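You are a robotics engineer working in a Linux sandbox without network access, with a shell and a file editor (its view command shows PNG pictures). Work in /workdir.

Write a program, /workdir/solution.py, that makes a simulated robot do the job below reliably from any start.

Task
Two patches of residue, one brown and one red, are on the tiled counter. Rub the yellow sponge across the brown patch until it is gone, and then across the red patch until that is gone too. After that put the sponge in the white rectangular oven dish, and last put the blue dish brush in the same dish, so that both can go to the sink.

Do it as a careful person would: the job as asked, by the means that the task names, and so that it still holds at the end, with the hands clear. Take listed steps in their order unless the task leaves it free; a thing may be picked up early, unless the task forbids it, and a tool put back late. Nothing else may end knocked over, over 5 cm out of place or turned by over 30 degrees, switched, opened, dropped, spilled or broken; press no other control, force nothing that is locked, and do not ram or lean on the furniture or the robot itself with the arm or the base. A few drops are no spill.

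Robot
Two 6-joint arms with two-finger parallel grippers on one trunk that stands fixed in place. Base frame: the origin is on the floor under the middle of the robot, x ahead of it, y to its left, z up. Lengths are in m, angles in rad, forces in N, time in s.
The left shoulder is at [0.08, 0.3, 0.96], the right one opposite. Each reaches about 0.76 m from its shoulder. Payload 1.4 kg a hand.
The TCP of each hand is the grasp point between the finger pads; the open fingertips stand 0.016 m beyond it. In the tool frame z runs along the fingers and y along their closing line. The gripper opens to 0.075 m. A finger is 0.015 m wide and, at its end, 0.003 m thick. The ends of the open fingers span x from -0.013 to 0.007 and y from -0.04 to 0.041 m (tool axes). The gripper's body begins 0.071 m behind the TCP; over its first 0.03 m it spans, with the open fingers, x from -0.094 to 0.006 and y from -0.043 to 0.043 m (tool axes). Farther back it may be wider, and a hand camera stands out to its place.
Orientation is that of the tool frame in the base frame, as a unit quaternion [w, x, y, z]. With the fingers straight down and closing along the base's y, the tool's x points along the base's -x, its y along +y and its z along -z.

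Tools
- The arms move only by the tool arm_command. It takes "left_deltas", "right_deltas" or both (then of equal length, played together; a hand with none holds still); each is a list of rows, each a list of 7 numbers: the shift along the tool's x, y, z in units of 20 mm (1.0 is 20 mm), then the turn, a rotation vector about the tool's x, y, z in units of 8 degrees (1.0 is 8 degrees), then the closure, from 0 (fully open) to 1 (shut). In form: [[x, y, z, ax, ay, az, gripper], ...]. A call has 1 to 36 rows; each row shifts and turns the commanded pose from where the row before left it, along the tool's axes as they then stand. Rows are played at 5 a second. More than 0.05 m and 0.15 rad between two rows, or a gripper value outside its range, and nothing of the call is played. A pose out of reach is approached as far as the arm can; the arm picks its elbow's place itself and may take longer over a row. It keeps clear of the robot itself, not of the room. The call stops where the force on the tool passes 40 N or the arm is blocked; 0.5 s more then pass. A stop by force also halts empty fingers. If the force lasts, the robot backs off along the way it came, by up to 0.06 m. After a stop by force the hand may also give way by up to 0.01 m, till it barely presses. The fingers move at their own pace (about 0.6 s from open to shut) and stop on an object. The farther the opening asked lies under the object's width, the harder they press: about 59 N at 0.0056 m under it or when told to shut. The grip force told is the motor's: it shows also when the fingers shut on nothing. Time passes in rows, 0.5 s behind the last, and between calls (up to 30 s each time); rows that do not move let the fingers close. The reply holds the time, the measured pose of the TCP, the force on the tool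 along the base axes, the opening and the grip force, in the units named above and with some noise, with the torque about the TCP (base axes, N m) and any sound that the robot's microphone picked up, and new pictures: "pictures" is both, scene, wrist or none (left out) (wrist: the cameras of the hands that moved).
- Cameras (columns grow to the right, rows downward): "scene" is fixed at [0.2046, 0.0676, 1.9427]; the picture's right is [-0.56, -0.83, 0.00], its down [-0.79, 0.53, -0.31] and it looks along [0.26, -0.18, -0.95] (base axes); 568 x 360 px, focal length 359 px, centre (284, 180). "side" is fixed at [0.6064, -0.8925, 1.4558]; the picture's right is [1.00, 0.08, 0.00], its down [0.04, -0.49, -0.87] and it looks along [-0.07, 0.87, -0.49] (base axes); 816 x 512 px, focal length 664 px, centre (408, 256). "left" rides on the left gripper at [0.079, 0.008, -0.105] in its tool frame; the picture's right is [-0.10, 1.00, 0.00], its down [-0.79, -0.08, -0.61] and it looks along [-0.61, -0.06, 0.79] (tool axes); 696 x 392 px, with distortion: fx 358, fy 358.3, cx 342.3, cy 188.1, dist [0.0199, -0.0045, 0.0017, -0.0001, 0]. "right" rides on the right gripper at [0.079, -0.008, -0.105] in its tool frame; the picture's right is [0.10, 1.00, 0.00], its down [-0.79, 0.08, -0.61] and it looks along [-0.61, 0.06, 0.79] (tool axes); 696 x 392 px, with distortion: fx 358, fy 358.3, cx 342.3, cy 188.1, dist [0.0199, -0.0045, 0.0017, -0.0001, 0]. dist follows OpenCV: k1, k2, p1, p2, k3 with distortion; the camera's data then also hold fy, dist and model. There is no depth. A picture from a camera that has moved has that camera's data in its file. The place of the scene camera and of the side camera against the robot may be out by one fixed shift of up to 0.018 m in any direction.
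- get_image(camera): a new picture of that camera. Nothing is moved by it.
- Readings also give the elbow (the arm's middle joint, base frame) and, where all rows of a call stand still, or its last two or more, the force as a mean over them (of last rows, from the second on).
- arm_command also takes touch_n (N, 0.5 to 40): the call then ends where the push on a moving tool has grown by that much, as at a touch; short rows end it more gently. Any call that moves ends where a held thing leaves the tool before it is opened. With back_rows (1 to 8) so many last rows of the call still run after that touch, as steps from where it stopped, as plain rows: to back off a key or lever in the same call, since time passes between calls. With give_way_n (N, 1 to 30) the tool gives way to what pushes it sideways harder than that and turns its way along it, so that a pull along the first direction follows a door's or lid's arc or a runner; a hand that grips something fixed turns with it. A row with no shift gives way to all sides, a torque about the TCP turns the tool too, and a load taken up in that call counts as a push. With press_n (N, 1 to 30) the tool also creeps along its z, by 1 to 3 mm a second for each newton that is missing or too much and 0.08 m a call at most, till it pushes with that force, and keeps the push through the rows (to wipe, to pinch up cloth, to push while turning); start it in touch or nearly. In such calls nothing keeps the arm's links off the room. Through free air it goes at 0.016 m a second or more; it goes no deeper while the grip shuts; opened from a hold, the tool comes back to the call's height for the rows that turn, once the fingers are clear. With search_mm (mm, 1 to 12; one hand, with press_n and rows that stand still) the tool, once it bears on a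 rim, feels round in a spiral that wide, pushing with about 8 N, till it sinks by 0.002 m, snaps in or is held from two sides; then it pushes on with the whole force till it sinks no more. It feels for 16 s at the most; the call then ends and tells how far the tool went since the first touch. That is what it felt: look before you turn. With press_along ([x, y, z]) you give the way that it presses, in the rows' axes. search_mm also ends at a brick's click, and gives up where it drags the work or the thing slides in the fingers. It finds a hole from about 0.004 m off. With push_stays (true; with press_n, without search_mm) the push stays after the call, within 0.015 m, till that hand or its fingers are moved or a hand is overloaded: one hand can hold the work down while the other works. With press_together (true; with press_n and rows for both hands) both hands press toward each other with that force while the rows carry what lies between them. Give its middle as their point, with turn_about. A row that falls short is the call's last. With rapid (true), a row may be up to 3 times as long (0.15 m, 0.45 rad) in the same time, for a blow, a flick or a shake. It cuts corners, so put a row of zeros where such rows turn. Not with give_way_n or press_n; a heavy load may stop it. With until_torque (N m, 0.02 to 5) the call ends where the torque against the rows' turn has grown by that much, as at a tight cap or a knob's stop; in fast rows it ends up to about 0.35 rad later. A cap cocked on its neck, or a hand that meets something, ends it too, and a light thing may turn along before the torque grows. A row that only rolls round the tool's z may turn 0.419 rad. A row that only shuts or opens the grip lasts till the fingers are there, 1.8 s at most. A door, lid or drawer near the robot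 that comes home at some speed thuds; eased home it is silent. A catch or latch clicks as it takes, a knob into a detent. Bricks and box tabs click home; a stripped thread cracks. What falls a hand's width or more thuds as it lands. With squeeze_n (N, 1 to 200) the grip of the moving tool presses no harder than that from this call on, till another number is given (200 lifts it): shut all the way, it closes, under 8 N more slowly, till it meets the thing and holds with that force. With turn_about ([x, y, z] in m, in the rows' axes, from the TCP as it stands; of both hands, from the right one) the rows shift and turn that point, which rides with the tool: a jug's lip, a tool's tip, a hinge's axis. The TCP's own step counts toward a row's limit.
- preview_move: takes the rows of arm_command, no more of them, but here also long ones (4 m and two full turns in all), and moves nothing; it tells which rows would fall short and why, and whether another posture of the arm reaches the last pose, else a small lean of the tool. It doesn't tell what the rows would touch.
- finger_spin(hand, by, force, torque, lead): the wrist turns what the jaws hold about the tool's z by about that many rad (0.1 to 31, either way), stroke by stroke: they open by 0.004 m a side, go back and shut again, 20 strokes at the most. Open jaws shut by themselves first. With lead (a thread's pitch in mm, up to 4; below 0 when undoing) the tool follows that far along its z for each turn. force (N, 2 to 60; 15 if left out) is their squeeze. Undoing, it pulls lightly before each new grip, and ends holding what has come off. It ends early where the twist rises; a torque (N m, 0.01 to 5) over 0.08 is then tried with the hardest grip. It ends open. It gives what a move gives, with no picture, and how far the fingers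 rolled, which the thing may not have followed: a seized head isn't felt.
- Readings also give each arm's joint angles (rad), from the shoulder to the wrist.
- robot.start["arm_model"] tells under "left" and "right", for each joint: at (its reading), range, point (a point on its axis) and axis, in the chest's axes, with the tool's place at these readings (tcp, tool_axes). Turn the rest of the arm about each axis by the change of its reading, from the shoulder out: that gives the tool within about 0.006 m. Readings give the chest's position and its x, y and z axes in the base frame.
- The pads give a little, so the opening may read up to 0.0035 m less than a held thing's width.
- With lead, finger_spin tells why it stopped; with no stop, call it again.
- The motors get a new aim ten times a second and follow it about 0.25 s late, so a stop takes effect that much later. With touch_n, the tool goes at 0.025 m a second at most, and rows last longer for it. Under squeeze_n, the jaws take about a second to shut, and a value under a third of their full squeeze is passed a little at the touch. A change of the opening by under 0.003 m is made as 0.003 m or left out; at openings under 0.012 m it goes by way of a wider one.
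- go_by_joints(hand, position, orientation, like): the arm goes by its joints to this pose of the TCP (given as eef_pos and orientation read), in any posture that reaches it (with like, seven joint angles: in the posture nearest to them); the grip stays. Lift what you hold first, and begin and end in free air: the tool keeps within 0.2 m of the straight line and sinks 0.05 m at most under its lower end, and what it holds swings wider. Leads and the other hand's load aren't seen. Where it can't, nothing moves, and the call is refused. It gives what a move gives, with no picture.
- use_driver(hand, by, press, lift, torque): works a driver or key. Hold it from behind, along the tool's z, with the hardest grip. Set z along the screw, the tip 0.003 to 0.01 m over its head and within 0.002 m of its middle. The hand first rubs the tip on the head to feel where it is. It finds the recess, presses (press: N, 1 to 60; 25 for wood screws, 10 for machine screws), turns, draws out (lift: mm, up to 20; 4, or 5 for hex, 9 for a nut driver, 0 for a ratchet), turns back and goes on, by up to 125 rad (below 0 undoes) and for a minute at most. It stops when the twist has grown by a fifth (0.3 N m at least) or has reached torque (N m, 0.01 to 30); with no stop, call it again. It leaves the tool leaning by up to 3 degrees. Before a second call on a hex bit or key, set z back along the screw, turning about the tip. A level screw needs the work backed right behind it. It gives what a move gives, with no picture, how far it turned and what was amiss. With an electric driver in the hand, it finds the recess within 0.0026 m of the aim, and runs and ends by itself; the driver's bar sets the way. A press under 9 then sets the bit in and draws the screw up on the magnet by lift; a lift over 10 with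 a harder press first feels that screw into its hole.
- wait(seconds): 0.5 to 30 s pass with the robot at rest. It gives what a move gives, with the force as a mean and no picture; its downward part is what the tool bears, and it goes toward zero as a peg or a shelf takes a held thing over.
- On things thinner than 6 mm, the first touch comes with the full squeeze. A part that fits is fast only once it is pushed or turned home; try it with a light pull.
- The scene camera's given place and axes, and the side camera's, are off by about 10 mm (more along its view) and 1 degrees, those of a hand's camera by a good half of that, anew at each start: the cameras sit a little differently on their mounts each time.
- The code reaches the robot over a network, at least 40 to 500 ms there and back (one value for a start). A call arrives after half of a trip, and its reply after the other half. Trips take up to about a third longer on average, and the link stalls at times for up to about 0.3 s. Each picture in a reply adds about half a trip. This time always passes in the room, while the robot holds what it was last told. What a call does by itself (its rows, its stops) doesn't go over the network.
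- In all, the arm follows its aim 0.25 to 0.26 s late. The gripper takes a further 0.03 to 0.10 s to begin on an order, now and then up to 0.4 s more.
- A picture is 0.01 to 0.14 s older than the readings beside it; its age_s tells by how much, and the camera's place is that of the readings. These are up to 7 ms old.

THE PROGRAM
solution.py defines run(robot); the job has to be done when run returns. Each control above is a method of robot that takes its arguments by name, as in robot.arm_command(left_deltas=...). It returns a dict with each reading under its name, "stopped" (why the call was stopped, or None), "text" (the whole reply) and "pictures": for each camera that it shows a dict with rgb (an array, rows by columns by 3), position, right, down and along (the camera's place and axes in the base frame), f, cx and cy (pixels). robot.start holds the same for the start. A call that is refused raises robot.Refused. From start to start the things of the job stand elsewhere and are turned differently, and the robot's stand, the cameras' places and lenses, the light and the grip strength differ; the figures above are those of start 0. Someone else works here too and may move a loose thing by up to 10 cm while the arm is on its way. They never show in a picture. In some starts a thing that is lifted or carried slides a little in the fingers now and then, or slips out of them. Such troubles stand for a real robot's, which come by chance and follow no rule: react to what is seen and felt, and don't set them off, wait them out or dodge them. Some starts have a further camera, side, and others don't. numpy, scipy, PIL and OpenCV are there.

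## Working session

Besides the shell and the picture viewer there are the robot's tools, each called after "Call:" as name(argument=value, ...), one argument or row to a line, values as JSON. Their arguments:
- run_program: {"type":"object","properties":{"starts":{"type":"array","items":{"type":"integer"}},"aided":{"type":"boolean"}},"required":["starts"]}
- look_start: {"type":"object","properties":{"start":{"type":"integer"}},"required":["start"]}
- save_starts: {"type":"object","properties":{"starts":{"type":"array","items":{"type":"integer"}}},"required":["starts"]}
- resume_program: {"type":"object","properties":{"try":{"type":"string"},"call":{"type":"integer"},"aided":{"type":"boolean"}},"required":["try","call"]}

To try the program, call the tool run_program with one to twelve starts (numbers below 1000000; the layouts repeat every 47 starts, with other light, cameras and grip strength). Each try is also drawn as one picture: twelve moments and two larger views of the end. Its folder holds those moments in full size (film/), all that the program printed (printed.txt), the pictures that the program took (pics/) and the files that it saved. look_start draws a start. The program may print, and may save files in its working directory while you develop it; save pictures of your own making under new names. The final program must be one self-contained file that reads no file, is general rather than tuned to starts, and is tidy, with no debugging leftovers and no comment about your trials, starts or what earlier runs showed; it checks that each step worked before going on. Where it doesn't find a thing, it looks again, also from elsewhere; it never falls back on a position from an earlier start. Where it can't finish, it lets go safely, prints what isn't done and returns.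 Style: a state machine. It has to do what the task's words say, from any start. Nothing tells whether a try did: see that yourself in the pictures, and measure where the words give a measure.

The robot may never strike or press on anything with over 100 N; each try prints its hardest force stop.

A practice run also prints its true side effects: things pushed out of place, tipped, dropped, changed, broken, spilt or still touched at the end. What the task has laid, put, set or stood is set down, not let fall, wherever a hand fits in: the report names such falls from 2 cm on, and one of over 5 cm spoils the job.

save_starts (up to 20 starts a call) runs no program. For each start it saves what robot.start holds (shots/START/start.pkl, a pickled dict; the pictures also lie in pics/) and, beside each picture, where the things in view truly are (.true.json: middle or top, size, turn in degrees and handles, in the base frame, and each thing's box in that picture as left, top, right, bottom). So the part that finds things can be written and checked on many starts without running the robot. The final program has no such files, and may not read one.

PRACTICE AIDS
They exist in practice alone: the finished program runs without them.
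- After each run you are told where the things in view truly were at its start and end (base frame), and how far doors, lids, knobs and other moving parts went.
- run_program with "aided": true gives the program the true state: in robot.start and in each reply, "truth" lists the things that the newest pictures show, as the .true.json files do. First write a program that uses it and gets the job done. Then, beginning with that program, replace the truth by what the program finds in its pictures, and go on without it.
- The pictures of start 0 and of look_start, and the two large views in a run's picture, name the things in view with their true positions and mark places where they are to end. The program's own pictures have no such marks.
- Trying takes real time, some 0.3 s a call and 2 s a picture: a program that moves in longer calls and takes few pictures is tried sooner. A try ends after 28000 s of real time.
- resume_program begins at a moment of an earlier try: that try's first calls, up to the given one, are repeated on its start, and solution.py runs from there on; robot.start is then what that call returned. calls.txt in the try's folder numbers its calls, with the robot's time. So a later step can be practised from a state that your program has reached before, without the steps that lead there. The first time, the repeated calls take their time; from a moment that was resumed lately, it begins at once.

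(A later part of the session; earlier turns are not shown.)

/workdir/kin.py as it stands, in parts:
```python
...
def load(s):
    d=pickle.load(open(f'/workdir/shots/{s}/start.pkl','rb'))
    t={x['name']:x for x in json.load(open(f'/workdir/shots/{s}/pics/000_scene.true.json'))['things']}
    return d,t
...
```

```bash
cd /workdir; cat src/b_find.py; cat tb.py; ls runs | tail -15; ls runs/017_start109
```

```text
# --------------------------------------------------------------------------
# Finding the things
# --------------------------------------------------------------------------

def brush_beads(count):
    """The blue part of the brush as balls (x, y, z, radius), from its handle to its head."""
    along = np.linspace(BRUSH_SPINE[0, 0], BRUSH_SPINE[0, -1], count)
    return np.column_stack([along, 0 * along] + [np.interp(along, BRUSH_SPINE[0], row) for row in BRUSH_SPINE[1:]])


def sponge_beads(size):
    radius = size.min() / 2
    x, y, z = combinations(*(np.linspace(radius, full - radius, int(full / 0.025) + 1) for full in size))
    return np.column_stack([x - size[0] / 2, y - size[1] / 2, z, np.full(len(x), radius)])


class Thing(namedtuple("Thing", "pose size")):
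    """The sponge, with its size as it lies, or the brush, with no size."""

    @property
    def name(self):
        return "brush" if self.size is None else "sponge"

    @property
    def beads(self):
        return np.vstack([brush_beads(16), BRISTLES]) if self.size is None else sponge_beads(self.size)

    @property
    def hull(self):
        if self.size is None:
            return self.pose.apply(block(np.array([0.25, 0.05, 0.045])))
        return self.pose.apply(block(self.size))

    def distance(self, other):
        """How far the ends lie from those of another sighting."""
        ends = [thing.pose.apply([[-0.05, 0, 0], [0.05, 0, 0]]) for thing in (self, other)]
        ways = (1,) if self.size is None else (1, -1)
        return min(np.linalg.norm(ends[0] - ends[1][::way], axis=1).max() for way in ways)


def colours(view):
    """Redness, blueness and lightness of each pixel, as logarithms against the tiles."""
    logs = np.log(cv2.GaussianBlur(view.rgb.astype(np.float32), (0, 0), 0.6) + 4)
    tones = np.dstack([logs[..., 0] - logs[..., 1], logs[..., 2] - logs[..., 1], logs[..., 1]])
    grid = level_grid([0.2, view.on_level(view.centre, 0.0)[1].clip(-0.2, 0.3)], 0.45, 0.008)
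    samples = view.sample(tones, grid)[view.sees(grid) & (abs(grid[..., 0] - 0.18) < 0.17)]
    if len(samples) < 50:
        samples = tones[view.usable][::50]
    return np.moveaxis(tones - np.median(samples, 0), -1, 0)


def tidy(mask, least):
    """A mask with pinholes filled and with nothing narrower than some pixels."""
    closed = cv2.morphologyEx(mask.astype(np.uint8), cv2.MORPH_CLOSE, np.ones((3, 3)))
    return cv2.morphologyEx(closed, cv2.MORPH_OPEN, np.ones((least, least))) > 0


def blobs(view, mask, least, most, near=None):
    """The parts of a mask over the counter, or near a thing, whose area (square metres) lies within bounds."""
    _, labels, stats, middles = cv2.connectedComponentsWithStats((mask & view.usable).astype(np.uint8))
    places = view.on_level(middles, 0.01)
    areas = stats[:, cv2.CC_STAT_AREA] * (view.pose.local(places)[:, 2] / view.f) ** 2
    good = (areas > least) & (areas < most) & (places[:, 0] > -0.04) & (places[:, 0] < 0.55)
    if near is not None:
        good &= np.linalg.norm(places - near.pose.p, axis=1) < 0.13
    return [labels == index for index in np.flatnonzero(good) if index > 0]


def fit_shape(view, mask, blob, gap, ground, settle, like):
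    """Fit a shape's outline to one blob of a mask. Returns how well they overlap and the shape's pose.

    gap(pose, pixels) is the distance of pixels from the outline, below 0 inside it.
    settle(pose) is how the shape comes to rest at a level pose; like is a pose to begin with.
    """
    points = view.on_level(view.pixels[blob], 0.02)
    usable = view.usable & (mask | ~ground.walls_before(view, points.mean(0)))
    inner = cv2.erode(usable.astype(np.uint8), np.ones((5, 5)), borderValue=0) > 0
    pixels = view.pixels[blob & inner & (cv2.erode(blob.astype(np.uint8), np.ones((3, 3))) == 0)]
    if len(pixels) < 12:
        return 0.0, None
    pixels = pixels[::max(1, len(pixels) // 150)]
    low, high = pixels.min(0).astype(int), pixels.max(0).astype(int)
    pad, stride = 2 * (high - low).max(), max(1, (high - low).max() // 40)
    window = tuple(slice(max(0, low[i] - pad), high[i] + pad, stride) for i in (1, 0))
    around, coloured, seen = (image[window][usable[window]] for image in (view.pixels, mask, blob))

    def fit(place):
        rest = lying(0, 0, 0) if like is None else lying(*place).inverse() @ like
        for _ in range(3):
            place = least_squares(lambda a: gap(lying(*a) @ rest, pixels) + 0.5, place, loss="soft_l1",
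                                  x_scale=[0.01, 0.01, 0.2], max_nfev=25).x
            before, rest = rest, lying(*place).inverse() @ settle(lying(*place))
            if np.linalg.norm(rest.p - before.p) < 0.002:
                break
        pose = lying(*place) @ rest
        drawn = gap(pose, around) < 0
        return (drawn & coloured).sum() / max(1, (drawn | seen).sum()), pose

    if like is not None:
        return fit([*like.p[:2], yaw_of(like)])
    x, y = np.linalg.eigh(np.cov(points[:, :2].T))[1][:, 1]
    fits = (fit([*points.mean(0)[:2], np.arctan2(y, x) + extra]) for extra in np.radians([0, 60, 120, 180]))
    return max(fits, key=lambda found: found[0])


def find_sponge(view, ground, like=None):
    """The sponge, lying flat or on its side, or None. like is a sighting to refine."""
    red, blue, _ = colours(view)
    on_trim = view.on_level(view.pixels, 0.0)[..., 0] < 0.005
    mask = tidy((-(red + blue) / 2 > np.where(on_trim, 0.2, 0.12)) & (red < 0.02 - 0.35 * blue), 5)
    yellow = (blue < -0.36) & (red > -0.08)

    def gap_of(corners):
        def gap(pose, pixels):
            spots = view.project(pose.apply(corners))
            hull = spots[cv2.convexHull(spots.astype(np.float32), returnPoints=False).ravel()]
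            along = np.roll(hull, -1, 0) - hull
            normals = along[:, ::-1] * [1, -1] / (np.linalg.norm(along, axis=1)[:, None] + 1e-9)
            return (pixels @ normals.T - (hull * normals).sum(1)).max(1)
        return gap

    best = (0.7, None)
    for blob in blobs(view, mask, 0.0012, 0.012, like):
        sizes = [SPONGE, SPONGE[[0, 2, 1]]][:1 + (yellow[blob].mean() > 0.25)] if like is None else [like.size]
        for size, odds in zip(sizes, (1.0, 0.95)):
            overlap, pose = fit_shape(view, mask, blob, gap_of(block(size)), ground, ground.under, like and like.pose)
            if overlap * odds > best[0]:
                best = (overlap * odds, Thing(pose, size))
    return best[1]


def find_brush(view, ground, like=None):
    """The brush, with x from its handle to its head, or None. like is a sighting to refine."""
    red, blue, _ = colours(view)
    mask = tidy((blue - red > 0.38) & (blue > 0.2), 1)
    beads, shape = brush_beads(45), Thing(None, None).beads

    def gap(pose, pixels):
        middles = pose.apply(beads[:, :3])
        radii = beads[:, 3] * view.f / np.maximum(view.pose.local(middles)[:, 2], 0.02)
        return (np.linalg.norm(pixels[:, None] - view.project(middles), axis=2) - radii).min(1)

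    def settle(flat):
        return ground.rest(chain(flat), shape)[0]

    best = (0.55, None)
    for blob in blobs(view, mask, 0.0008, 0.011, like):
        overlap, pose = fit_shape(view, mask, blob, gap, ground, settle, like and like.pose)
        if overlap > best[0]:
            best = (overlap, Thing(pose, None))
    return best[1]


def find_dish(view, last=None):
    """The oven dish's pose, by its bright rim round a floor without grout lines, or None.

    last is where it was seen before; that stands unless another place fits clearly better.
    """
    grey = np.log(cv2.GaussianBlur(view.rgb.astype(np.float32).mean(2), (0, 0), 0.5) + 6)
    red, blue, _ = colours(view)
    coloured = tidy((blue - red > 0.38) | (red < -0.2), 3)
    grey[~view.usable | (cv2.dilate(coloured.astype(np.uint8), np.ones((9, 9))) > 0)] = np.nan
    step, middle = 0.003, [0.2, 0.0] if last is None else last.p
    half = np.round((DISH_HALF - 0.002) / step).astype(int)
    flat = level_grid([0, 0], 0.65 if last is None else 0.33, step, DISH_HEIGHT)

    def rim(top, one, other):
        return np.nan_to_num(np.clip(top - one, -0.08, 0.08) + np.clip(top - other, -0.08, 0.08), nan=0.02)

    def coarse(yaw):
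        grid = lying(middle[0], middle[1], yaw).apply(flat)
        level, score, lines = view.sample(grey, grid, np.nan), 0.0, 0.0
        for axis in (0, 1):
            beside = np.roll(level, 2, axis), np.roll(level, -2, axis)
            ridge = rim(level, *beside).astype(np.float32)
            ridge = np.maximum(ridge, np.maximum(np.roll(ridge, 1, axis), np.roll(ridge, -1, axis)) - 0.02)
            length = 2 * half[1 - axis] - 15
            sides = cv2.blur(ridge, (length, 1) if axis == 0 else (1, length))
            score = score + np.roll(sides, half[axis], axis) + np.roll(sides, -half[axis], axis)
            lines = lines + np.nan_to_num(np.clip(np.minimum(*beside) - level - 0.03, 0, 0.08))
        score = score / 4 - 10 * cv2.blur(lines.astype(np.float32), (2 * half[1] - 33, 2 * half[0] - 33))
        score[(abs(grid[..., 0] - 0.22) > 0.2) | (abs(flat[..., :2]).max(-1) > flat[-1, -1, 0] - 0.16)] = -1
        best = np.unravel_index(score.argmax(), score.shape)
        return score[best], [*grid[best][:2], yaw]

    corners, normals = rounded_rectangle(DISH_HALF - 0.002, DISH_CORNER - 0.002, 4)
    around = np.concatenate([[0], np.cumsum(np.linalg.norm(np.roll(corners, -1, 0) - corners, axis=1))])
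    ring = np.column_stack([np.interp(np.linspace(0, around[-1], 160), around, np.append(column, column[0]))
                            for column in np.hstack([corners, normals]).T])
    rings = np.array([np.column_stack([ring[:, :2] + out * ring[:, 2:], np.full(len(ring), DISH_HEIGHT)])
                      for out in (0, -0.006, 0.006)])

    def fine(place):
        return rim(*view.sample(grey, lying(*place).apply(rings), np.nan)).mean()

    place = max(map(coarse, np.radians(np.arange(-90, 90, 2.5))), key=lambda found: found[0])[1]
    nudges = np.column_stack(combinations(*[np.linspace(-1, 1, 5)] * 3)) * [1, 1, 6]
    for reach in (0.004, 0.002, 0.001):
        place = max(place + reach * nudges, key=fine)
    if last is not None:
        old = np.array([*last.p[:2], yaw_of(last)])
        close = np.linalg.norm(place[:2] - old[:2]) < 0.004 and abs(wrap(place[2] - old[2], np.pi)) < 0.03
        if fine(place) > 0.04 and (close or fine(old) > fine(place) - 0.012):
            return last
    return lying(*place) if fine(place) > 0.05 else None


def find_patch(view, colour, near):
    """The points of the counter that the brown or the red patch covers, or None."""
    red, blue, _ = colours(view)
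    if colour == "brown":
        mask = (red > -0.25 * blue) & (-blue > 0.7 * red) & (red - blue > 0.5)
    else:
        mask = (abs(blue) < 0.12 + 0.3 * red) & (red > 0.5)
    patches = [view.on_level(view.pixels[blob], 0.0) for blob in blobs(view, tidy(mask, 3), 0.0005, 0.008)]
    patches = [points for points in patches if np.linalg.norm(points.mean(0) - near) < 0.45]
    return min(patches, key=lambda points: np.linalg.norm(points.mean(0) - near), default=None)


def find_stains(view, middle, radius):
    """The stained points of the counter round a place, and the share of that zone that the view shows.

    A smear is redder or browner than the tiling; a speck, too small to show its colour, is darker.
    """
    red, blue, light = colours(view)
    grid = level_grid(middle, 0.13, 0.002)
    seen = view.sees(grid) & (grid[..., 0] > -0.012)
    tint = np.ma.array(view.sample((red - 0.6 * blue).astype(np.float32), grid), mask=~seen)
    for axis in (1, 0):
        tint = tint - np.ma.median(tint, axis, keepdims=True)
    dark = view.sample((-light - 0.5 * blue).astype(np.float32), grid)
    speck = dark - np.maximum(median_filter(dark, (1, 15)), median_filter(dark, (15, 1)))
    off_grout = np.minimum(*(abs(grid[..., i] - nearest_line(grid[..., i], i)) for i in (0, 1))) > 0.007
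    zone = (np.linalg.norm(grid - middle, axis=-1) < radius) & (grid[..., 0] > -0.004)
    stained = (tint.filled(0) > 0.17) | (off_grout & (speck > 0.07) & (grid[..., 0] > 0))
    return grid[zone & seen & stained], seen[zone].mean()
import sys,pickle,glob
from main import *
np.set_printoptions(precision=0,suppress=True,linewidth=220)
r=glob.glob('runs/%s*'%sys.argv[1])[0];nm={'b':'dish brush','s':'sponge'}[sys.argv[2]];L=pickle.load(open(r+'/log.pkl','rb'));h=sys.argv[3];st=L[0][2]
for i,(n,k,x) in enumerate(L):
    if 'left_eef_pos' in x: st=x
    if int(sys.argv[4])<=i<=int(sys.argv[5]):
        w,a,b,d=st[h+'_orientation'];P=Pose(st[h+'_eef_pos'],Rotation.from_quat([a,b,d,w]).as_matrix())
        t=[t for t in x.get('truth',[]) if t['name']==nm];t=t[0] if t else None
        print(i,n[:5],st['time_s'],P.p*1000,st[h+'_opening'],st[h+'_finger_force'],t and (np.array(t['centre'])*1000,P.local(t['centre'])*1000,t.get('yaw'),t.get('tilt'),t.get('foot_top_z',t.get('top_z'))))
016_start86
016_start89
016_start93
017_start101
017_start106
017_start109
017_start110
017_start112
017_start113
017_start114
017_start116
017_start117
017_start118
017_start119
017_start95
calls.txt
film
film.png
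log.pkl
notes.txt
pics
printed.txt
solution.py
```

```bash
cd /workdir; cat runs/017_start109/notes.txt | tail -40; cat runs/017_start116/notes.txt | tail -40
```

```text
 51 114.8  real 67s
 51 114.8 INSPECT
 54 118.3 stains 0 share 1.00
 54 118.3  real 17s
 54 118.3 STOW
 57 126.8  settle [-1.5  0.1  3. ]
 60 131.7  real 48s
 60 131.7 REVIEW
 62 137.9  dish [217.3 -49.2   0. ] 4 {'sponge': '[170. -31.   6.] 154', 'brush': '[ 139. -331.    0.] 67'} ['brush']
 62 137.9  real 11s
 62 137.9 CHOOSE
 62 137.9 [r 3.2 l31 r-16 o-55]
 62 137.9  real 1s
 62 137.9 TAKE
 65 146.6  close [ 139. -331.    0.] 67 -> [ 138. -331.    0.] 66
 68 149.8  settle [ 0.1 -0.4 -3.6]
 69 149.8  close [ 138. -331.    0.] 66 -> [ 138. -331.    0.] 67
 70 151.4  settle [ 0.1 -1.   3.7]
 72 154.5 TAKE: the brush isn't in the hand
 72 154.5 RECOVER
 73 155.7  real 3s
 73 155.7 REVIEW
 75 160.7  dish [217.3 -49.2   0. ] 4 {'sponge': '[170. -32.   6.] 154', 'brush': '[ 192. -358.    0.] 62'} ['brush']
 75 160.7  real 8s
 75 160.7 CHOOSE
 75 160.7 [r 5.9 l32 r-24 o-55]
 75 160.7  real 0s
 75 160.7 TAKE
 78 169.4  close [ 192. -358.    0.] 62 -> [ 191. -358.    0.] 64
 79 171.0  settle [ 0.7  0.9 -1. ]
 80 171.0  close [ 191. -358.    0.] 64 -> [ 192. -358.    0.] 62
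 81 172.8  settle [1.1 0.1 2.6]
 83 175.3 TAKE: the brush isn't in the hand
 83 175.3 RECOVER
 84 176.5  real 1s
 84 176.5 REVIEW
 86 181.6  dish [217.3 -49.2   0. ] 4 {'sponge': '[170. -31.   6.] 154', 'brush': '[ 217. -365.    0.] 72'} ['brush']
 86 181.6  real 7s
 86 181.6 CHOOSE
 86 181.6 Stopped, as no hand can grip what comes next. Not done: put the brush in the dish.
 47  95.0  real 61s
 47  95.0 INSPECT
 50  98.5 stains 0 share 1.00
 50  98.5  real 16s
 50  98.5 WIPE
 54 110.5  grip 0.0439 5.7
 54 110.5  real 67s
 54 110.5 INSPECT
 57 113.2 stains 12 share 1.00
 57 113.2  real 13s
 57 113.2 WIPE
 61 127.4  grip 0.0439 6.6
 61 127.4  real 53s
 61 127.4 INSPECT
 64 130.1 stains 0 share 1.00
 64 130.1  real 11s
 64 130.1 STOW
 67 137.4  settle [ 0.2 -0.8 -1.2]
 70 142.5  real 44s
 70 142.5 REVIEW
 72 148.3  dish [131.3 -55.3   0. ] 8 {'sponge': '[ 60. -46.   6.] 180', 'brush': '[  56. -307.    0.] 146'} ['brush']
 72 148.3  real 8s
 72 148.3 CHOOSE
 72 148.3 [r 1.2 l27 r0 o35]
 72 148.3  real 1s
 72 148.3 TAKE
 75 154.9  close [  56. -307.    0.] 146 -> [  56. -307.    0.] 146
 76 156.4  settle [-1.4  1.4 -0.5]
 77 156.4  close [  56. -307.    0.] 146 -> [  55. -308.    0.] 146
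 78 158.2  settle [-0.1  1.5  2.7]
 80 160.9 TAKE: the brush isn't in the hand
 80 160.9 RECOVER
 81 162.2  real 2s
 81 162.2 REVIEW
 82 165.4   [call 82 left-tool]
 82 165.4   [call 82: heard: thud, thud]
 91 176.4  dish [131.3 -55.3   0. ] 8 {'sponge': '[ 60. -46.   6.] 180', 'brush': '[491. 492.   0.] -163'} ['brush']
 91 176.4  real 27s
 91 176.4 CHOOSE
 91 176.4 Stopped, as no hand can grip what comes next. Not done: put the brush in the dish.
```

```bash
cd /workdir; cat src/a_view.py
```

```text
# --------------------------------------------------------------------------
# Geometry and cameras
#
# Everything is planned in the counter frame: z = 0 is the tiled top, x = 0 the
# grout line behind the front trim, and x runs from there to the wall.
# --------------------------------------------------------------------------

UP = np.array([0.0, 0.0, 1.0])


def turn(rotvec):
    rotvec = np.asarray(rotvec, float)
    return Rotation.from_rotvec(rotvec.reshape(-1, 3)).as_matrix().reshape(rotvec.shape + (3,))


def turn_of(matrix):
    return Rotation.from_matrix(matrix).as_rotvec()


def heading(angle):
    return np.stack([np.cos(angle), np.sin(angle), 0.0 * angle], -1)


def wrap(angle, period=2 * np.pi):
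    return (angle + period / 2) % period - period / 2


class Pose:
    """A place and a set of axes (the columns of R); both may be batches."""

    def __init__(self, p, R):
        self.p, self.R = np.asarray(p, float), np.asarray(R, float)

    def __matmul__(self, other):
        return Pose(self.p + (self.R @ other.p[..., None])[..., 0], self.R @ other.R)

    def __getitem__(self, index):
        return Pose(self.p[index], self.R[index])

    def inverse(self):
        back = np.swapaxes(self.R, -1, -2)
        return Pose(-(back @ self.p[..., None])[..., 0], back)

    def apply(self, points):
        return self.p[..., None, :] + np.asarray(points) @ np.swapaxes(self.R, -1, -2)

    def local(self, points):
        return (np.asarray(points) - self.p) @ self.R

    def shifted(self, shift):
        p = self.p + shift
        return Pose(p, np.broadcast_to(self.R, p.shape + (3,)))


def lying(x, y, yaw, floor=0.0):
    x, y, yaw, floor = np.broadcast_arrays(x, y, yaw, floor)
    return Pose(np.stack([x, y, floor], -1), turn(yaw[..., None] * UP))


def yaw_of(pose):
    return np.arctan2(pose.R[..., 1, 0], pose.R[..., 0, 0])


def chain(*paths):
    return Pose(np.concatenate([a.p.reshape(-1, 3) for a in paths]),
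                np.concatenate([a.R.reshape(-1, 3, 3) for a in paths]))


def line(start, end, step):
    """Evenly spaced poses after start, up to end."""
    twist = turn_of(start.R.T @ end.R)
    count = int(max(1, np.ceil(np.linalg.norm(end.p - start.p) / step), np.ceil(np.linalg.norm(twist) / 0.13)))
    part = np.arange(1, count + 1)[:, None] / count
    return Pose(start.p + part * (end.p - start.p), start.R @ turn(part * twist))


def combinations(*choices):
    """All combinations of the choices, as one flat array for each."""
    return [grid.ravel() for grid in np.meshgrid(*choices, indexing="ij")]


def rounded_rectangle(half, radius, count):
    """Points and outward normals round the corners of a rectangle."""
    angles = (np.arange(4)[:, None] + np.linspace(0, 1, count)).ravel() * np.pi / 2
    normals = heading(angles)[:, :2]
    signs = np.repeat([[1, 1], [-1, 1], [-1, -1], [1, -1]], count, 0)
    return signs * (half - radius) + radius * normals, normals


def rectangle_gap(points, half, radius):
    """Level distance of points from a rounded rectangle round the origin; below 0 is inside."""
    over = abs(points[..., :2]) - half + radius
    return np.linalg.norm(np.maximum(over, 0), axis=-1) + np.minimum(over.max(-1), 0) - radius


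def block(size):
    """Points on the edges of a box with rounded corners that lies on the origin."""
    ring = rounded_rectangle(size[:2] / 2, 0.006, 3)[0]
    return np.array([[x, y, z] for x, y in ring for z in (0.001, size[2] - 0.001)])


class View:
    """An undistorted picture with its camera's pose."""

    def __init__(self, picture):
        self.f = picture["f"]
        self.centre = np.array([picture["cx"], picture["cy"]]) - 0.5
        self.rgb = np.ascontiguousarray(picture["rgb"], dtype=np.uint8)
        if "dist" in picture:
            lens = np.array([[self.f, 0, self.centre[0]], [0, picture["fy"], self.centre[1]], [0, 0, 1]])
            ideal = np.array([[self.f, 0, self.centre[0]], [0, self.f, self.centre[1]], [0, 0, 1]])
            maps = cv2.initUndistortRectifyMap(lens, np.array(picture["dist"], float), None, ideal,
                                               self.rgb.shape[1::-1], cv2.CV_32FC1)
            self.rgb = cv2.remap(self.rgb, *maps, cv2.INTER_LINEAR, borderMode=cv2.BORDER_REPLICATE)
        axes = np.column_stack([picture["right"], picture["down"], picture["along"]])
        self.given = Pose(picture["position"], turn(turn_of(axes)))
        self.pose = self.given
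        self.usable = np.ones(self.rgb.shape[:2], bool)
        self.pixels = np.moveaxis(np.indices(self.usable.shape)[::-1], 0, -1).astype(float)

    def project(self, points):
        local = self.pose.local(points)
        return self.centre + self.f * local[..., :2] / np.maximum(local[..., 2:], 1e-4)

    def on_level(self, pixels, height):
        flat = (np.asarray(pixels) - self.centre) / self.f
        rays = np.concatenate([flat, np.ones_like(flat[..., :1])], -1) @ self.pose.R.T
        return self.pose.p + rays * ((height - self.pose.p[2]) / np.minimum(rays[..., 2], -1e-3))[..., None]

    def sample(self, image, points, outside=0):
        """Values of a picture-sized array where the points (rows x columns x 3) show."""
        pixels = np.clip(self.project(points), -1e4, 1e4).astype(np.float32)
        return cv2.remap(image, pixels[..., 0], pixels[..., 1], cv2.INTER_LINEAR, borderValue=outside)

    def outline(self, points, grow=0):
        """The pixels that the hull of some points covers."""
        mask = np.zeros(self.rgb.shape[:2], np.uint8)
        ahead = points[self.pose.local(points)[:, 2] > 0.01]
        if len(ahead) > 2:
            hull = cv2.convexHull(np.clip(self.project(ahead), -2e4, 2e4).round().astype(np.int32))
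            cv2.fillConvexPoly(mask, hull, 1)
        return cv2.dilate(mask, np.ones((2 * grow + 1,) * 2, np.uint8)) > 0

    def sees(self, points):
        return self.sample(self.usable.astype(np.float32), points) > 0.99


def level_grid(middle, half, step, height=0.0):
    """Points of a level square; rows run along x and columns along y."""
    span = np.arange(-half, half + step / 2, step)
    return np.stack(np.broadcast_arrays(middle[0] + span[:, None], middle[1] + span[None, :], height), -1)


# --------------------------------------------------------------------------
# Finding a camera's true pose from the grout lines
# --------------------------------------------------------------------------

def grout_points(view, grid):
    """Thin dark lines on a level grid: their points, normals (x, y) and contrast."""
    step = grid[1, 0, 0] - grid[0, 0, 0]
    grey = np.log(view.rgb.astype(np.float32).mean(2) + 6)
    flat = cv2.GaussianBlur(view.sample(grey, grid), (0, 0), 0.0016 / step)
    wide = cv2.GaussianBlur(flat, (0, 0), 0.0016 / step)
    dx, dy = np.gradient(wide)
    (dxx, dxy), dyy = np.gradient(dx), np.gradient(dy, axis=1)
    smooth = lambda a: cv2.GaussianBlur(a, (0, 0), 0.002 / step)
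    angle = 0.5 * np.arctan2(2 * smooth(dxy), smooth(dxx - dyy))
    nx, ny = np.cos(angle), np.sin(angle)
    rows, cols = np.indices(flat.shape, np.float32)
    beside = lambda d: cv2.remap(flat, cols + np.float32(d) * ny, rows + np.float32(d) * nx, cv2.INTER_LINEAR)
    before, after = beside(-1), beside(1)
    left, right = beside(-0.007 / step), beside(0.007 / step)
    contrast = np.minimum(left, right) - flat
    size = 2 * int(0.01 / step) + 1
    seen = cv2.erode(view.sees(grid).astype(np.uint8), np.ones((size, size), np.uint8)) > 0
    keep = seen & (flat < before) & (flat <= after) & (contrast > 0.06) & (abs(left - right) < 0.3)
    offset = 0.5 * (before - after)[keep] / (before + after - 2 * flat)[keep]
    normals = np.column_stack([nx[keep], ny[keep]])
    points = grid[keep]
    points[:, :2] += normals * (offset * step)[:, None]
    return points, normals, contrast[keep]


def nearest_line(value, family):
    """The nearest grout line of constant x (family 0) or constant y (family 1)."""
    across = FRONT_ROW + TILE * np.maximum(np.round((value - FRONT_ROW) / TILE), 0)
    across = np.where(value < FRONT_ROW / 2, 0.0, across)
    return np.where(family == 0, across, TILE * np.round(value / TILE))


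def fit_to_grout(view, grid, pivot, prior, tries=1):
    """Move view.pose, turning about the pivot, until its grout lines lie on the tiling.

    prior is the covariance of the pose's error (three shifts, three turns). Returns
    the change, the covariance left and the fit's merit, or None if too little fits.
    """
    points, normals, contrast = grout_points(view, grid)
    keep = (abs(normals).max(1) > 0.93) & (points[:, 0] > -0.04) & (contrast > 0.1)
    pick = np.flatnonzero(keep)[::max(1, keep.sum() // 600)]
    if len(pick) < 50:
        return None
    family = abs(normals[pick]).argmax(1)
    rays = points[pick] - view.pose.p
    rays /= np.linalg.norm(rays, axis=1)[:, None]
    lever, index, stiffness = view.pose.p - pivot, np.arange(len(pick)), np.linalg.inv(prior)

    def misses(changes):
        """For each of some pose changes, how far each point is off its line, in pixels."""
        R = turn(changes[:, 3:])
        eye = pivot + changes[:, :3] + R @ lever
        turned = rays @ np.swapaxes(R, 1, 2)
        reach = eye[:, 2:] / np.maximum(-turned[..., 2], 0.02)
        along = reach * turned[:, index, family]
        value = eye[:, family] + along
        footprint = reach / view.f * np.hypot(1, along / eye[:, 2:])
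        return (value - nearest_line(value, family)) / np.hypot(footprint, 0.0005)

    def merit(changes, width):
        return np.exp(-0.5 * (misses(changes) / width) ** 2).sum(1) - 3 * (changes @ stiffness * changes).sum(1)

    def settle(change):
        for width in (14, 10, 7, 5, 3.5, 2.5, 2, 1.5, 1.2, 1.2):
            trial = misses(change + np.vstack([np.zeros(6), 1e-5 * np.eye(6)]))
            slope = np.clip((trial[1:] - trial[0]).T / 1e-5, -3000, 3000)
            weight = 0.2 / width ** 2 / (1 + (trial[0] / width) ** 2) ** 2
            normal = slope.T @ (slope * weight[:, None]) + stiffness
            change = change - np.linalg.solve(normal, slope.T @ (weight * trial[0]) + stiffness @ change)
        return change, np.linalg.inv(normal), merit(change[None], 1.5)[0]

    guesses = np.random.default_rng(0).multivariate_normal(np.zeros(6), prior, 50 * tries)
    guesses = np.vstack([np.zeros(6), guesses[np.argsort(-merit(guesses, 8))[:tries - 1]]])
    change, covariance, worth = max(map(settle, guesses), key=lambda found: found[2])
    on_line = abs(misses(change[None])[0]) < 2
    if worth < 40 or on_line.mean() < 0.35:
        return None
    R = turn(change[3:])
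    view.pose = Pose(pivot + change[:3] + R @ lever, R @ view.pose.R)
    return change, covariance, worth


def find_counter(view):
    """The base frame's pose in the counter frame, from a fixed camera's view, or None.

    The tiling gives the counter's turn and, but for whole tiles, its place. Of these
    candidates, the right one has the yellow trim before its first row.
    """
    view.pose = view.given.shifted(-COUNTER_HEIGHT * UP)
    below = view.on_level(view.centre, 0.0)
    points, normals, contrast = grout_points(view, level_grid(below, 0.8, 0.002))
    weight = np.clip(contrast - 0.08, 0, 0.2)
    colour = cv2.GaussianBlur(view.rgb.astype(np.float32), (0, 0), 0.7)
    yellow = np.log((colour[..., 0] + colour[..., 1] + 10) / (2 * colour[..., 2] + 10))
    strips = np.stack(np.broadcast_arrays(np.array([[-0.02], [0.025]]), np.arange(-0.6, 0.6, 0.01), 0.0), -1)

    def beat(angle):
        across = abs(normals @ heading(angle)[:2]) > 0.97
        return (weight[across] * np.exp(2j * np.pi * (points[across] @ heading(angle)) / TILE)).sum()

    def try_out(angle, row):
        inward, along = heading(angle), heading(angle + np.pi / 2)
        front = np.angle(beat(angle)) / (2 * np.pi) * TILE - FRONT_ROW + row * TILE
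        side = np.angle(beat(angle + np.pi / 2)) / (2 * np.pi) * TILE
        side += TILE * np.round((below @ along - side) / TILE)
        view.pose = Pose(front * inward + side * along + COUNTER_HEIGHT * UP, turn(angle * UP)).inverse() @ view.given
        middle = view.on_level(view.centre, 0.0)
        grid = level_grid([0.3, middle[1]], 0.6, 0.002)[140:-140]
        fit = fit_to_grout(view, grid, middle, np.diag([0.012] * 3 + [0.02] * 3) ** 2, 4)
        tone, light = view.sample(yellow, strips), view.sample(colour[..., 1], strips)
        shown = view.sees(strips).all(0) & (light.min(0) > 0.5 * np.median(view.sample(colour[..., 1], grid[20:200])))
        return 0.0 if fit is None else fit[2] * np.clip(tone[0] - tone[1], -0.15, 0.15)[shown].sum(), view.pose

    angles = np.radians(np.arange(-45, 45, 0.5))
    square = angles[np.argmax([abs(beat(a)) * abs(beat(a + np.pi / 2)) for a in angles])]
    facing = [angle for angle in square + np.pi / 2 * np.arange(-1, 2) if abs(angle) < 1.1]
    merit, view.pose = max((try_out(angle, row) for angle in facing for row in range(3, 6)), key=lambda found: found[0])
    if merit < 1000:
        return None
    R = turn(turn_of(view.pose.R @ view.given.R.T) * UP)
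    return Pose((view.pose.p - R @ view.given.p) * [1, 1, 0] - COUNTER_HEIGHT * UP, R)
```

```bash
cd /workdir; python tb.py 017_start109 b right 62 86; echo; python tb.py 017_start116 b right 72 84; python - <<'E'
import pickle
for r,idx in(('017_start109',(71,72,82,83)),('017_start116',(79,80,81,82))):
    L=pickle.load(open('runs/%s/log.pkl'%r,'rb'))
    for i in idx:
        t=L[i][2]['text']
        print(r,i,[l for l in t.split('\n') if not l.startswith('left_') and not l.startswith('chest')][:14])
E
```

```text
62 get_i 137.9 [ 281. -385. 1030.] 0.0749 0.1 (array([ 570., -439.,  932.]), array([-261.,   31.,  165.]), 67.0, 0, [0.912, 0.951])
63 arm_c 141.4 [ 280. -385. 1030.] 0.0479 0.0 (array([ 570., -439.,  932.]), array([-261.,   32.,  166.]), 67.0, 0, [0.912, 0.951])
64 arm_c 146.6 [ 537. -501.  997.] 0.0479 0.0 (array([ 570., -439.,  932.]), array([-30.,  11.,  90.]), 67.0, 0, [0.912, 0.951])
65 get_i 146.6 [ 537. -501.  997.] 0.0479 0.0 (array([ 570., -439.,  932.]), array([-30.,  11.,  90.]), 67.0, 0, [0.912, 0.951])
66 arm_c 148.1 [ 552. -486.  973.] 0.0479 0.0 (array([ 570., -439.,  932.]), array([-27.,  14.,  58.]), 67.0, 0, [0.912, 0.951])
67 arm_c 148.9 [ 552. -487.  979.] 0.0479 0.0 (array([ 570., -439.,  932.]), array([-25.,  16.,  63.]), 67.0, 0, [0.912, 0.951])
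68 arm_c 149.8 [ 552. -487.  973.] 0.0479 0.0 (array([ 570., -439.,  932.]), array([-27.,  14.,  58.]), 67.0, 0, [0.912, 0.951])
69 get_i 149.8 [ 552. -487.  973.] 0.0479 0.0 (array([ 570., -439.,  932.]), array([-27.,  14.,  58.]), 67.0, 0, [0.912, 0.951])
70 arm_c 151.4 [ 552. -486.  941.] 0.0479 0.0 (array([ 570., -439.,  932.]), array([-40.,   2.,  32.]), 67.0, 0, [0.912, 0.951])
71 arm_c 153.5 [ 556. -488.  946.] 0.0 42.3 (array([ 629., -467.,  924.]), array([-20., -52.,  56.]), 56.0, 142, [0.881, 0.968])
72 arm_c 154.5 [ 551. -486.  953.] 0.0 42.5 (array([ 629., -467.,  924.]), array([-15., -54.,  64.]), 56.0, 142, [0.881, 0.968])
73 arm_c 155.7 [ 550. -485.  991.] 0.0 42.5 (array([ 629., -467.,  924.]), array([  2., -37.,  98.]), 56.0, 142, [0.881, 0.968])
74 arm_c 160.7 [ 283. -386. 1030.] 0.0 41.8 (array([ 629., -467.,  924.]), array([-319.,   19.,  187.]), 56.0, 142, [0.881, 0.968])
75 get_i 160.7 [ 283. -386. 1030.] 0.0 41.8 (array([ 629., -467.,  924.]), array([-319.,   19.,  187.]), 56.0, 142, [0.881, 0.968])
76 arm_c 164.1 [ 283. -386. 1030.] 0.0479 0.0 (array([ 629., -467.,  924.]), array([-319.,   18.,  187.]), 56.0, 142, [0.881, 0.968])
77 arm_c 169.4 [ 580. -520.  996.] 0.0479 0.1 (array([ 629., -467.,  924.]), array([-26.,  12.,  98.]), 56.0, 142, [0.881, 0.968])
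78 get_i 169.4 [ 580. -520.  996.] 0.0479 0.1 (array([ 629., -467.,  924.]), array([-26.,  12.,  98.]), 56.0, 142, [0.881, 0.968])
79 arm_c 171.0 [ 603. -510.  979.] 0.0479 0.0 (array([ 629., -467.,  924.]), array([-20.,  20.,  69.]), 56.0, 142, [0.881, 0.968])
80 get_i 171.0 [ 603. -510.  979.] 0.0479 0.0 (array([ 629., -467.,  924.]), array([-20.,  20.,  69.]), 56.0, 142, [0.881, 0.968])
81 arm_c 172.8 [ 604. -511.  943.] 0.0479 0.0 (array([ 629., -467.,  924.]), array([-35.,   2.,  41.]), 56.0, 142, [0.881, 0.968])
82 arm_c 174.2 [ 608. -513.  948.] 0.0 29.1 (array([ 649., -473.,  925.]), array([-32., -11.,  52.]), 77.0, 138, [0.881, 0.969])
83 arm_c 175.3 [ 602. -510.  957.] 0.0 29.5 (array([ 649., -473.,  925.]), array([-26., -13.,  61.]), 77.0, 138, [0.881, 0.969])
84 arm_c 176.5 [ 600. -510.  990.] 0.0 29.5 (array([ 649., -473.,  925.]), array([-14.,   5.,  88.]), 77.0, 138, [0.881, 0.969])
85 arm_c 181.6 [ 282. -385. 1030.] 0.0 29.2 (array([ 649., -473.,  925.]), array([-341.,   19.,  193.]), 77.0, 138, [0.881, 0.969])
86 get_i 181.6 [ 282. -385. 1030.] 0.0 29.2 (array([ 649., -473.,  925.]), array([-341.,   19.,  193.]), 77.0, 138, [0.881, 0.969])

72 get_i 148.3 [ 292. -387. 1034.] 0.075 0.0 (array([ 536., -366.,  932.]), array([-189.,   92.,  161.]), 146.0, 0, [0.912, 0.951])
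73 arm_c 151.8 [ 292. -387. 1034.] 0.048 0.1 (array([ 536., -366.,  932.]), array([-189.,   92.,  161.]), 146.0, 0, [0.912, 0.951])
74 arm_c 154.9 [ 491. -337. 1006.] 0.048 0.0 (array([ 536., -366.,  932.]), array([-6., -2., 91.]), 146.0, 0, [0.912, 0.951])
75 get_i 154.9 [ 491. -337. 1006.] 0.048 0.0 (array([ 536., -366.,  932.]), array([-6., -2., 91.]), 146.0, 0, [0.912, 0.951])
76 arm_c 156.4 [ 508. -345.  985.] 0.048 0.0 (array([ 536., -366.,  932.]), array([ 0., -4., 63.]), 146.0, 0, [0.912, 0.951])
77 get_i 156.4 [ 508. -345.  985.] 0.048 0.0 (array([ 536., -366.,  932.]), array([ 0., -4., 63.]), 146.0, 0, [0.912, 0.951])
78 arm_c 158.2 [ 509. -346.  948.] 0.048 0.0 (array([ 536., -366.,  932.]), array([-21.,  -3.,  31.]), 146.0, 0, [0.912, 0.951])
79 arm_c 159.7 [ 508. -346.  946.] 0.0158 55.9 (array([ 537., -365.,  932.]), array([-23.,  -1.,  29.]), 146.0, 3, [0.911, 0.953])
80 arm_c 160.9 [ 508. -346.  966.] 0.0168 0.6 (array([ 538., -365.,  933.]), array([-13.,  -1.,  47.]), 146.0, 2, [0.91, 0.957])
81 arm_c 162.2 [ 504. -345. 1003.] 0.0151 55.9 (array([ 536., -364.,  972.]), array([-13.,  -1.,  47.]), 146.0, 7, [0.939, 1.006])
82 arm_c 165.4 [ 304. -389. 1034.] 0.0 43.6 (array([ 222., -277.,   14.]), array([418., 117., 934.]), -122.0, 171, [-0.021, 0.049])
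83 arm_c 166.4 [ 294. -389. 1035.] 0.0 43.4 (array([ 212., -267.,   12.]), array([409., 125., 941.]), -130.0, 142, [-0.031, 0.056])
84 go_by 167.3 [ 294. -389. 1035.] 0.0 43.6 (array([ 212., -267.,   12.]), array([411., 126., 940.]), -130.0, 142, [-0.031, 0.056])
017_start109 71 ['time_s: 153.5', 'right_eef_pos: [0.556, -0.488, 0.9456]', 'right_orientation: [0.288, -0.584, 0.758, 0.011]', 'right_contact_force: [-3.7, 1.6, 1.7]', 'right_mean force: [-1.62, 0.17, 1.33]', 'right_torque: [-0.02, -0.07, 0.04]', 'right_opening: 0.0', 'right_finger_force: 42.3', 'right_joint angles: [-0.449, 0.803, 0.0, 0.883, 1.189, 1.042, -1.689]', 'right_elbow: [0.2492, -0.391, 1.144]', "right joints allow a turn about the tool's z of: [0.524, -0.349]"]
017_start109 72 ['time_s: 154.5', 'right_eef_pos: [0.5511, -0.4856, 0.9534]', 'right_orientation: [0.287, -0.585, 0.758, 0.009]', 'right_contact_force: [2.9, -1.6, -0.3]', 'right_torque: [0.03, -0.07, 0.0]', 'right_opening: 0.0', 'right_finger_force: 42.5', 'right_joint angles: [-0.447, 0.77, 0.0, 0.908, 1.192, 1.049, -1.689]', 'right_elbow: [0.2441, -0.3879, 1.1501]', "right joints allow a turn about the tool's z of: [0.698, -0.349]"]
017_start109 82 ['time_s: 174.2', 'right_eef_pos: [0.6079, -0.5131, 0.9477]', 'right_orientation: [0.318, -0.574, 0.753, -0.054]', 'right_contact_force: [2.6, -1.4, 2.2]', 'right_mean force: [1.04, -0.7, 1.94]', 'right_torque: [-0.01, -0.06, 0.03]', 'right_opening: 0.0', 'right_finger_force: 29.1', 'right_joint angles: [-0.443, 0.958, 0.0, 0.642, 1.107, 1.059, -1.63]', 'right_elbow: [0.273, -0.4011, 1.1121]', "right joints allow a turn about the tool's z of: [0.175, -0.349]"]
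017_start109 83 ['time_s: 175.3', 'right_eef_pos: [0.6016, -0.5098, 0.9571]', 'right_orientation: [0.317, -0.574, 0.753, -0.054]', 'right_contact_force: [-0.1, -1.4, -0.7]', 'right_torque: [0.03, -0.06, 0.05]', 'right_opening: 0.0', 'right_finger_force: 29.5', 'right_joint angles: [-0.442, 0.915, 0.0, 0.684, 1.11, 1.065, -1.63]', 'right_elbow: [0.2668, -0.3979, 1.1209]', "right joints allow a turn about the tool's z of: [0.175, -0.349]"]
017_start116 79 ['time_s: 159.7', 'right_eef_pos: [0.5084, -0.3461, 0.9456]', 'right_orientation: [0.239, 0.258, 0.933, -0.077]', 'right_contact_force: [-2.6, 0.8, -0.1]', 'right_mean force: [-2.67, 0.86, 0.09]', 'right_torque: [-0.06, -0.09, 0.01]', 'right_opening: 0.0158', 'right_finger_force: 55.9', 'right_joint angles: [-0.051, 0.435, 0.0, 1.457, 0.803, 1.822, 0.433]', 'right_elbow: [0.1912, -0.3069, 1.1989]', "right joints allow a turn about the tool's z of: [1.571, -2.618]"]
017_start116 80 ['time_s: 160.9', 'right_eef_pos: [0.5077, -0.3458, 0.9665]', 'right_orientation: [0.259, 0.259, 0.928, -0.073]', 'right_contact_force: [0.2, 0.1, -1.9]', 'right_torque: [0.01, -0.05, -0.01]', 'right_opening: 0.0168', 'right_finger_force: 0.6', 'right_joint angles: [-0.051, 0.387, 0.0, 1.454, 0.81, 1.822, 0.431]', 'right_elbow: [0.1801, -0.306, 1.2042]', "right joints allow a turn about the tool's z of: [1.571, -2.618]"]
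017_start116 81 ['time_s: 162.2', 'right_eef_pos: [0.5036, -0.3452, 1.003]', 'right_orientation: [0.296, 0.261, 0.917, -0.064]', 'right_contact_force: [2.1, 0.0, -0.9]', 'right_torque: [-0.01, -0.05, 0.0]', 'right_opening: 0.0151', 'right_finger_force: 55.9', 'right_joint angles: [-0.049, 0.3, 0.0, 1.456, 0.817, 1.82, 0.433]', 'right_elbow: [0.158, -0.3048, 1.2119]', "right joints allow a turn about the tool's z of: [1.571, -2.618]"]
017_start116 82 ['time_s: 165.4', 'right_eef_pos: [0.3037, -0.3887, 1.0345]', 'right_orientation: [0.151, 0.146, 0.977, -0.04]', 'right_contact_force: [0.3, 0.2, -0.8]', 'right_torque: [-0.01, 0.0, 0.01]', 'right_opening: 0.0', 'right_finger_force: 43.6', 'right_joint angles: [-0.328, -0.148, 0.0, 1.737, 1.239, 1.595, -0.035]', 'right_elbow: [0.0418, -0.294, 1.221]', "right joints allow a turn about the tool's z of: [2.269, -2.094]", 'heard: thud, thud', 'stopped in row 11 (right hand): the held thing left the tool; the commanded pose is now the measured one']
```

```bash
cd /workdir; ls runs/017_start109/pics | tail -12; ls runs/017_start116/pics | tail -14; cat mont.py
```

```text
081_right.json
081_right.png
085_right.json
085_right.png
092_scene.json
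092_scene.png
096_right.json
096_right.png
098_right.json
098_right.png
105_scene.json
105_scene.png
090_right.json
090_right.png
093_right.json
093_right.png
102_scene.json
102_scene.png
103_scene.json
103_scene.png
104_side.json
104_side.png
106_left.json
106_left.png
108_left.json
108_left.png
import sys,cv2,numpy as np
def mont(ims,cols,scale=1.0,labels=None):
    h=max(i.shape[0] for i in ims); w=max(i.shape[1] for i in ims)
    rows=(len(ims)+cols-1)//cols
    M=np.zeros((rows*h,cols*w,3),np.uint8)
    for k,i in enumerate(ims):
        i=i.copy()
        if labels: cv2.putText(i,str(labels[k]),(5,20),0,0.7,(0,255,255),2)
        M[(k//cols)*h:(k//cols)*h+i.shape[0],(k%cols)*w:(k%cols)*w+i.shape[1]]=i
    if scale!=1: M=cv2.resize(M,None,fx=scale,fy=scale,interpolation=cv2.INTER_AREA if scale<1 else cv2.INTER_CUBIC)
    return M
if __name__=='__main__':
    out=sys.argv[1]; cols=int(sys.argv[2]); sc=float(sys.argv[3]); fs=sys.argv[4:]
    cv2.imwrite(out,mont([cv2.imread(f) for f in fs],cols,sc,[f.replace('shots/','').replace('pics/','').replace('.png','')[-24:] for f in fs]))
```

```bash
cd /workdir; python mont.py v/m.png 2 0.75 runs/017_start109/pics/085_right.png runs/017_start109/pics/098_right.png runs/017_start116/pics/093_right.png runs/017_start109/pics/105_scene.png; cat t19.py; cat tr.py; cat rep.py
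```

```text
from sc import *
import time,sys
np.set_printoptions(precision=0,suppress=True,linewidth=200)
S=scenes()
def world(s):
    v,b,t,d=S[s];dd,_=load(s)
    class Rb: start=dd
    v.pixels=np.moveaxis(np.indices(v.usable.shape)[::-1],0,-1).astype(float)
    arms=[Arm(Rb,h,b) for h in('left','right')]
    v.usable[:]=True
    for a in arms:
        for l in a.limbs(a.angles): v.usable&=~v.outline(l,2)
    g=Ground();g.dish=find_dish(v)
    sp=find_sponge(v,g);T=tpose(t,'sponge',b);off=sp.pose.p-T.p;off[2]=0
    TD=tpose(t,'oven dish',b).shifted(off);TD.p[2]=0
    note=''
    if g.dish is None or np.linalg.norm(g.dish.p-TD.p)>.02: note+='DISH ';g.dish=TD
    g.things['sponge']=sp;br=find_brush(v,g);TB=tpose(t,'dish brush',b).shifted(off);TB.p[2]=0
    if br is None or br.distance(Thing(TB,None))>.02: note+='BRUSH ';br=Thing(TB,None)
    g.things['brush']=br
    v.usable[:]=True
    g.patches={c:find_patch(v,c,sp.pose.p) for c in('brown','red')}
    for a in arms:
        for l in a.limbs(a.angles): v.usable&=~v.outline(l,2)
    g.map_clutter(v)
    return g,[a for a in arms if a.foot[0]>-.55],note
def desc(p): 
    if p.arm is None: return 'NONE'
    return '%s %.1f l%.0f r%.0f o%.0f'%(p.arm.side[0],p.cost,np.degrees(np.arctan2(np.hypot(*p.hold.R[[0],2]) if 0 else abs(p.hold.R[0,2]),-p.hold.R[2,2])),np.degrees(np.arcsin(p.hold.R[2,1])),p.hold.p[0]*1000)
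def sim(g,arms):
    tasks=['brown','red','sponge'];o='';held=None
    for it in range(12):
        sp=g.things['sponge']
        if not tasks: break
        if held is None:
            p=choose_sponge_grasp(arms,sp,tasks,g);o+=' G['+desc(p)+']'
            if p.cost>4:
                dr=choose_draw(arms,sp,tasks,g)
                if dr.cost+.5<p.cost: o+=' DRAW[%s]'%desc(dr);g.things['sponge']=Thing(dr.thing.pose[-1],sp.size);continue
            if p.arm is None: return o+' FAIL'
            held=p;continue
        p=plan_next(held.arm,held.hold,sp,tasks[0],g);o+=' %s %.1f'%(tasks[0],p.cost)
        if p.cost>2.5:
            here=Thing(lying(*g.last,0),sp.size) if hasattr(g,'last') else sp
            spots,c=sponge_spots(arms,here,tasks,g);q=plan_laying(held.arm,held.hold,sp,spots,c,.07,g,[0,-8])
            if q.cost+1.5<p.cost: o+=' ASIDE %.1f'%q.cost;g.things['sponge']=Thing(lying(*q.thing.pose.p[:2],yaw_of(q.thing.pose)),sp.size);held=None;continue
        if p.arm is None or not np.isfinite(p.cost): return o+' FAIL'
        t=tasks.pop(0)
        if t=='sponge': g.things['sponge']=Thing(lying(*p.thing.pose.p[:2],yaw_of(p.thing.pose),DISH_FLOOR),sp.size);o+=str(g.dish.local(p.thing.pose.p)*1000)
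        else: g.last=g.patches.pop(t).mean(0)[:2]
    p=choose_brush_grasp(arms,g.things['brush'],g);o+=' B['+desc(p)+']'
    if p.arm: q=plan_brush_in_dish(p.arm,p.hold,p.thing,g,brush_places(g));o+=' %.1f%s'%(q.cost,g.dish.local(q.thing.pose.p)*1000)
    return o
if __name__=='__main__':
  for s in map(int,sys.argv[1:]):
    t0=time.time();g,arms,note=world(s);print(s,note,sim(g,arms),'%.0fs'%(time.time()-t0),flush=True)
# true motion of the things through a run, and their place in the hand
import sys,pickle,glob
from main import *
np.set_printoptions(precision=0,suppress=True,linewidth=220)
for pre in sys.argv[1:]:
  for r in sorted(glob.glob('runs/%s*'%pre),key=lambda r:int(r.split('start')[1])):
    L=pickle.load(open(r+'/log.pkl','rb'));last={};o=[];st=L[0][2];inh={}
    for i,(n,k,x) in enumerate(L):
        if 'left_eef_pos' in x: st=x
        for t in x.get('truth',[]):
            nm=t['name']
            if nm not in('sponge','dish brush','oven dish'): continue
            c=np.array(t['centre']);held=None
            for h in('left','right'):
                w,a,b,d=st[h+'_orientation'];P=Pose(st[h+'_eef_pos'],Rotation.from_quat([a,b,d,w]).as_matrix())
                if nm!='oven dish' and st[h+'_finger_force']>2 and np.linalg.norm(c-P.p)<(.05 if nm=='sponge' else .12): held=P.local(c)
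            if held is not None:
                if nm not in inh or np.linalg.norm(held-inh[nm])>.006: o.append('%d:%s in hand %s%s'%(i,nm[-5:],held*1000,' t%s'%t['tilt'] if 'tilt' in t else ''));inh[nm]=held
                last.pop(nm,None)
            else:
                inh.pop(nm,None)
                if nm in last and np.linalg.norm(c-last[nm])>.006: o.append('%d:%s MOVED %s'%(i,nm[-5:],(c-last[nm])*1000))
                last[nm]=c
    print(r[5:],' | '.join(o))
import pickle,sys
import harness as H
import main as M
from main import *
class End(BaseException): pass
class Fake:
    class Refused(Exception): pass
    def __init__(s,run,upto=10**9):
        s.L=pickle.load(open(f'runs/{run}/log.pkl','rb'));s.start=s.L[0][2];s.i=0;s.upto=upto
    def __getattr__(s,n):
        def g(**k):
            s.i+=1
            if s.i>=len(s.L) or s.i>s.upto: raise End('end %d'%s.i)
            if s.L[s.i][0]!=n or s.L[s.i][1].get('camera')!=k.get('camera'): raise End('diverged at %d %s %s'%(s.i,n,s.L[s.i][0]))
            return s.L[s.i][2]
        return g
def replay(run,upto=10**9,cls=None,quiet=True):
    r=Fake(run,upto);j=(cls or M.Job)(r)
    if quiet: M.print=lambda *a:None
    try: j.run()
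    except End as e: print(e)
    except Stuck as e: print('stuck',e)
    return j,r
```

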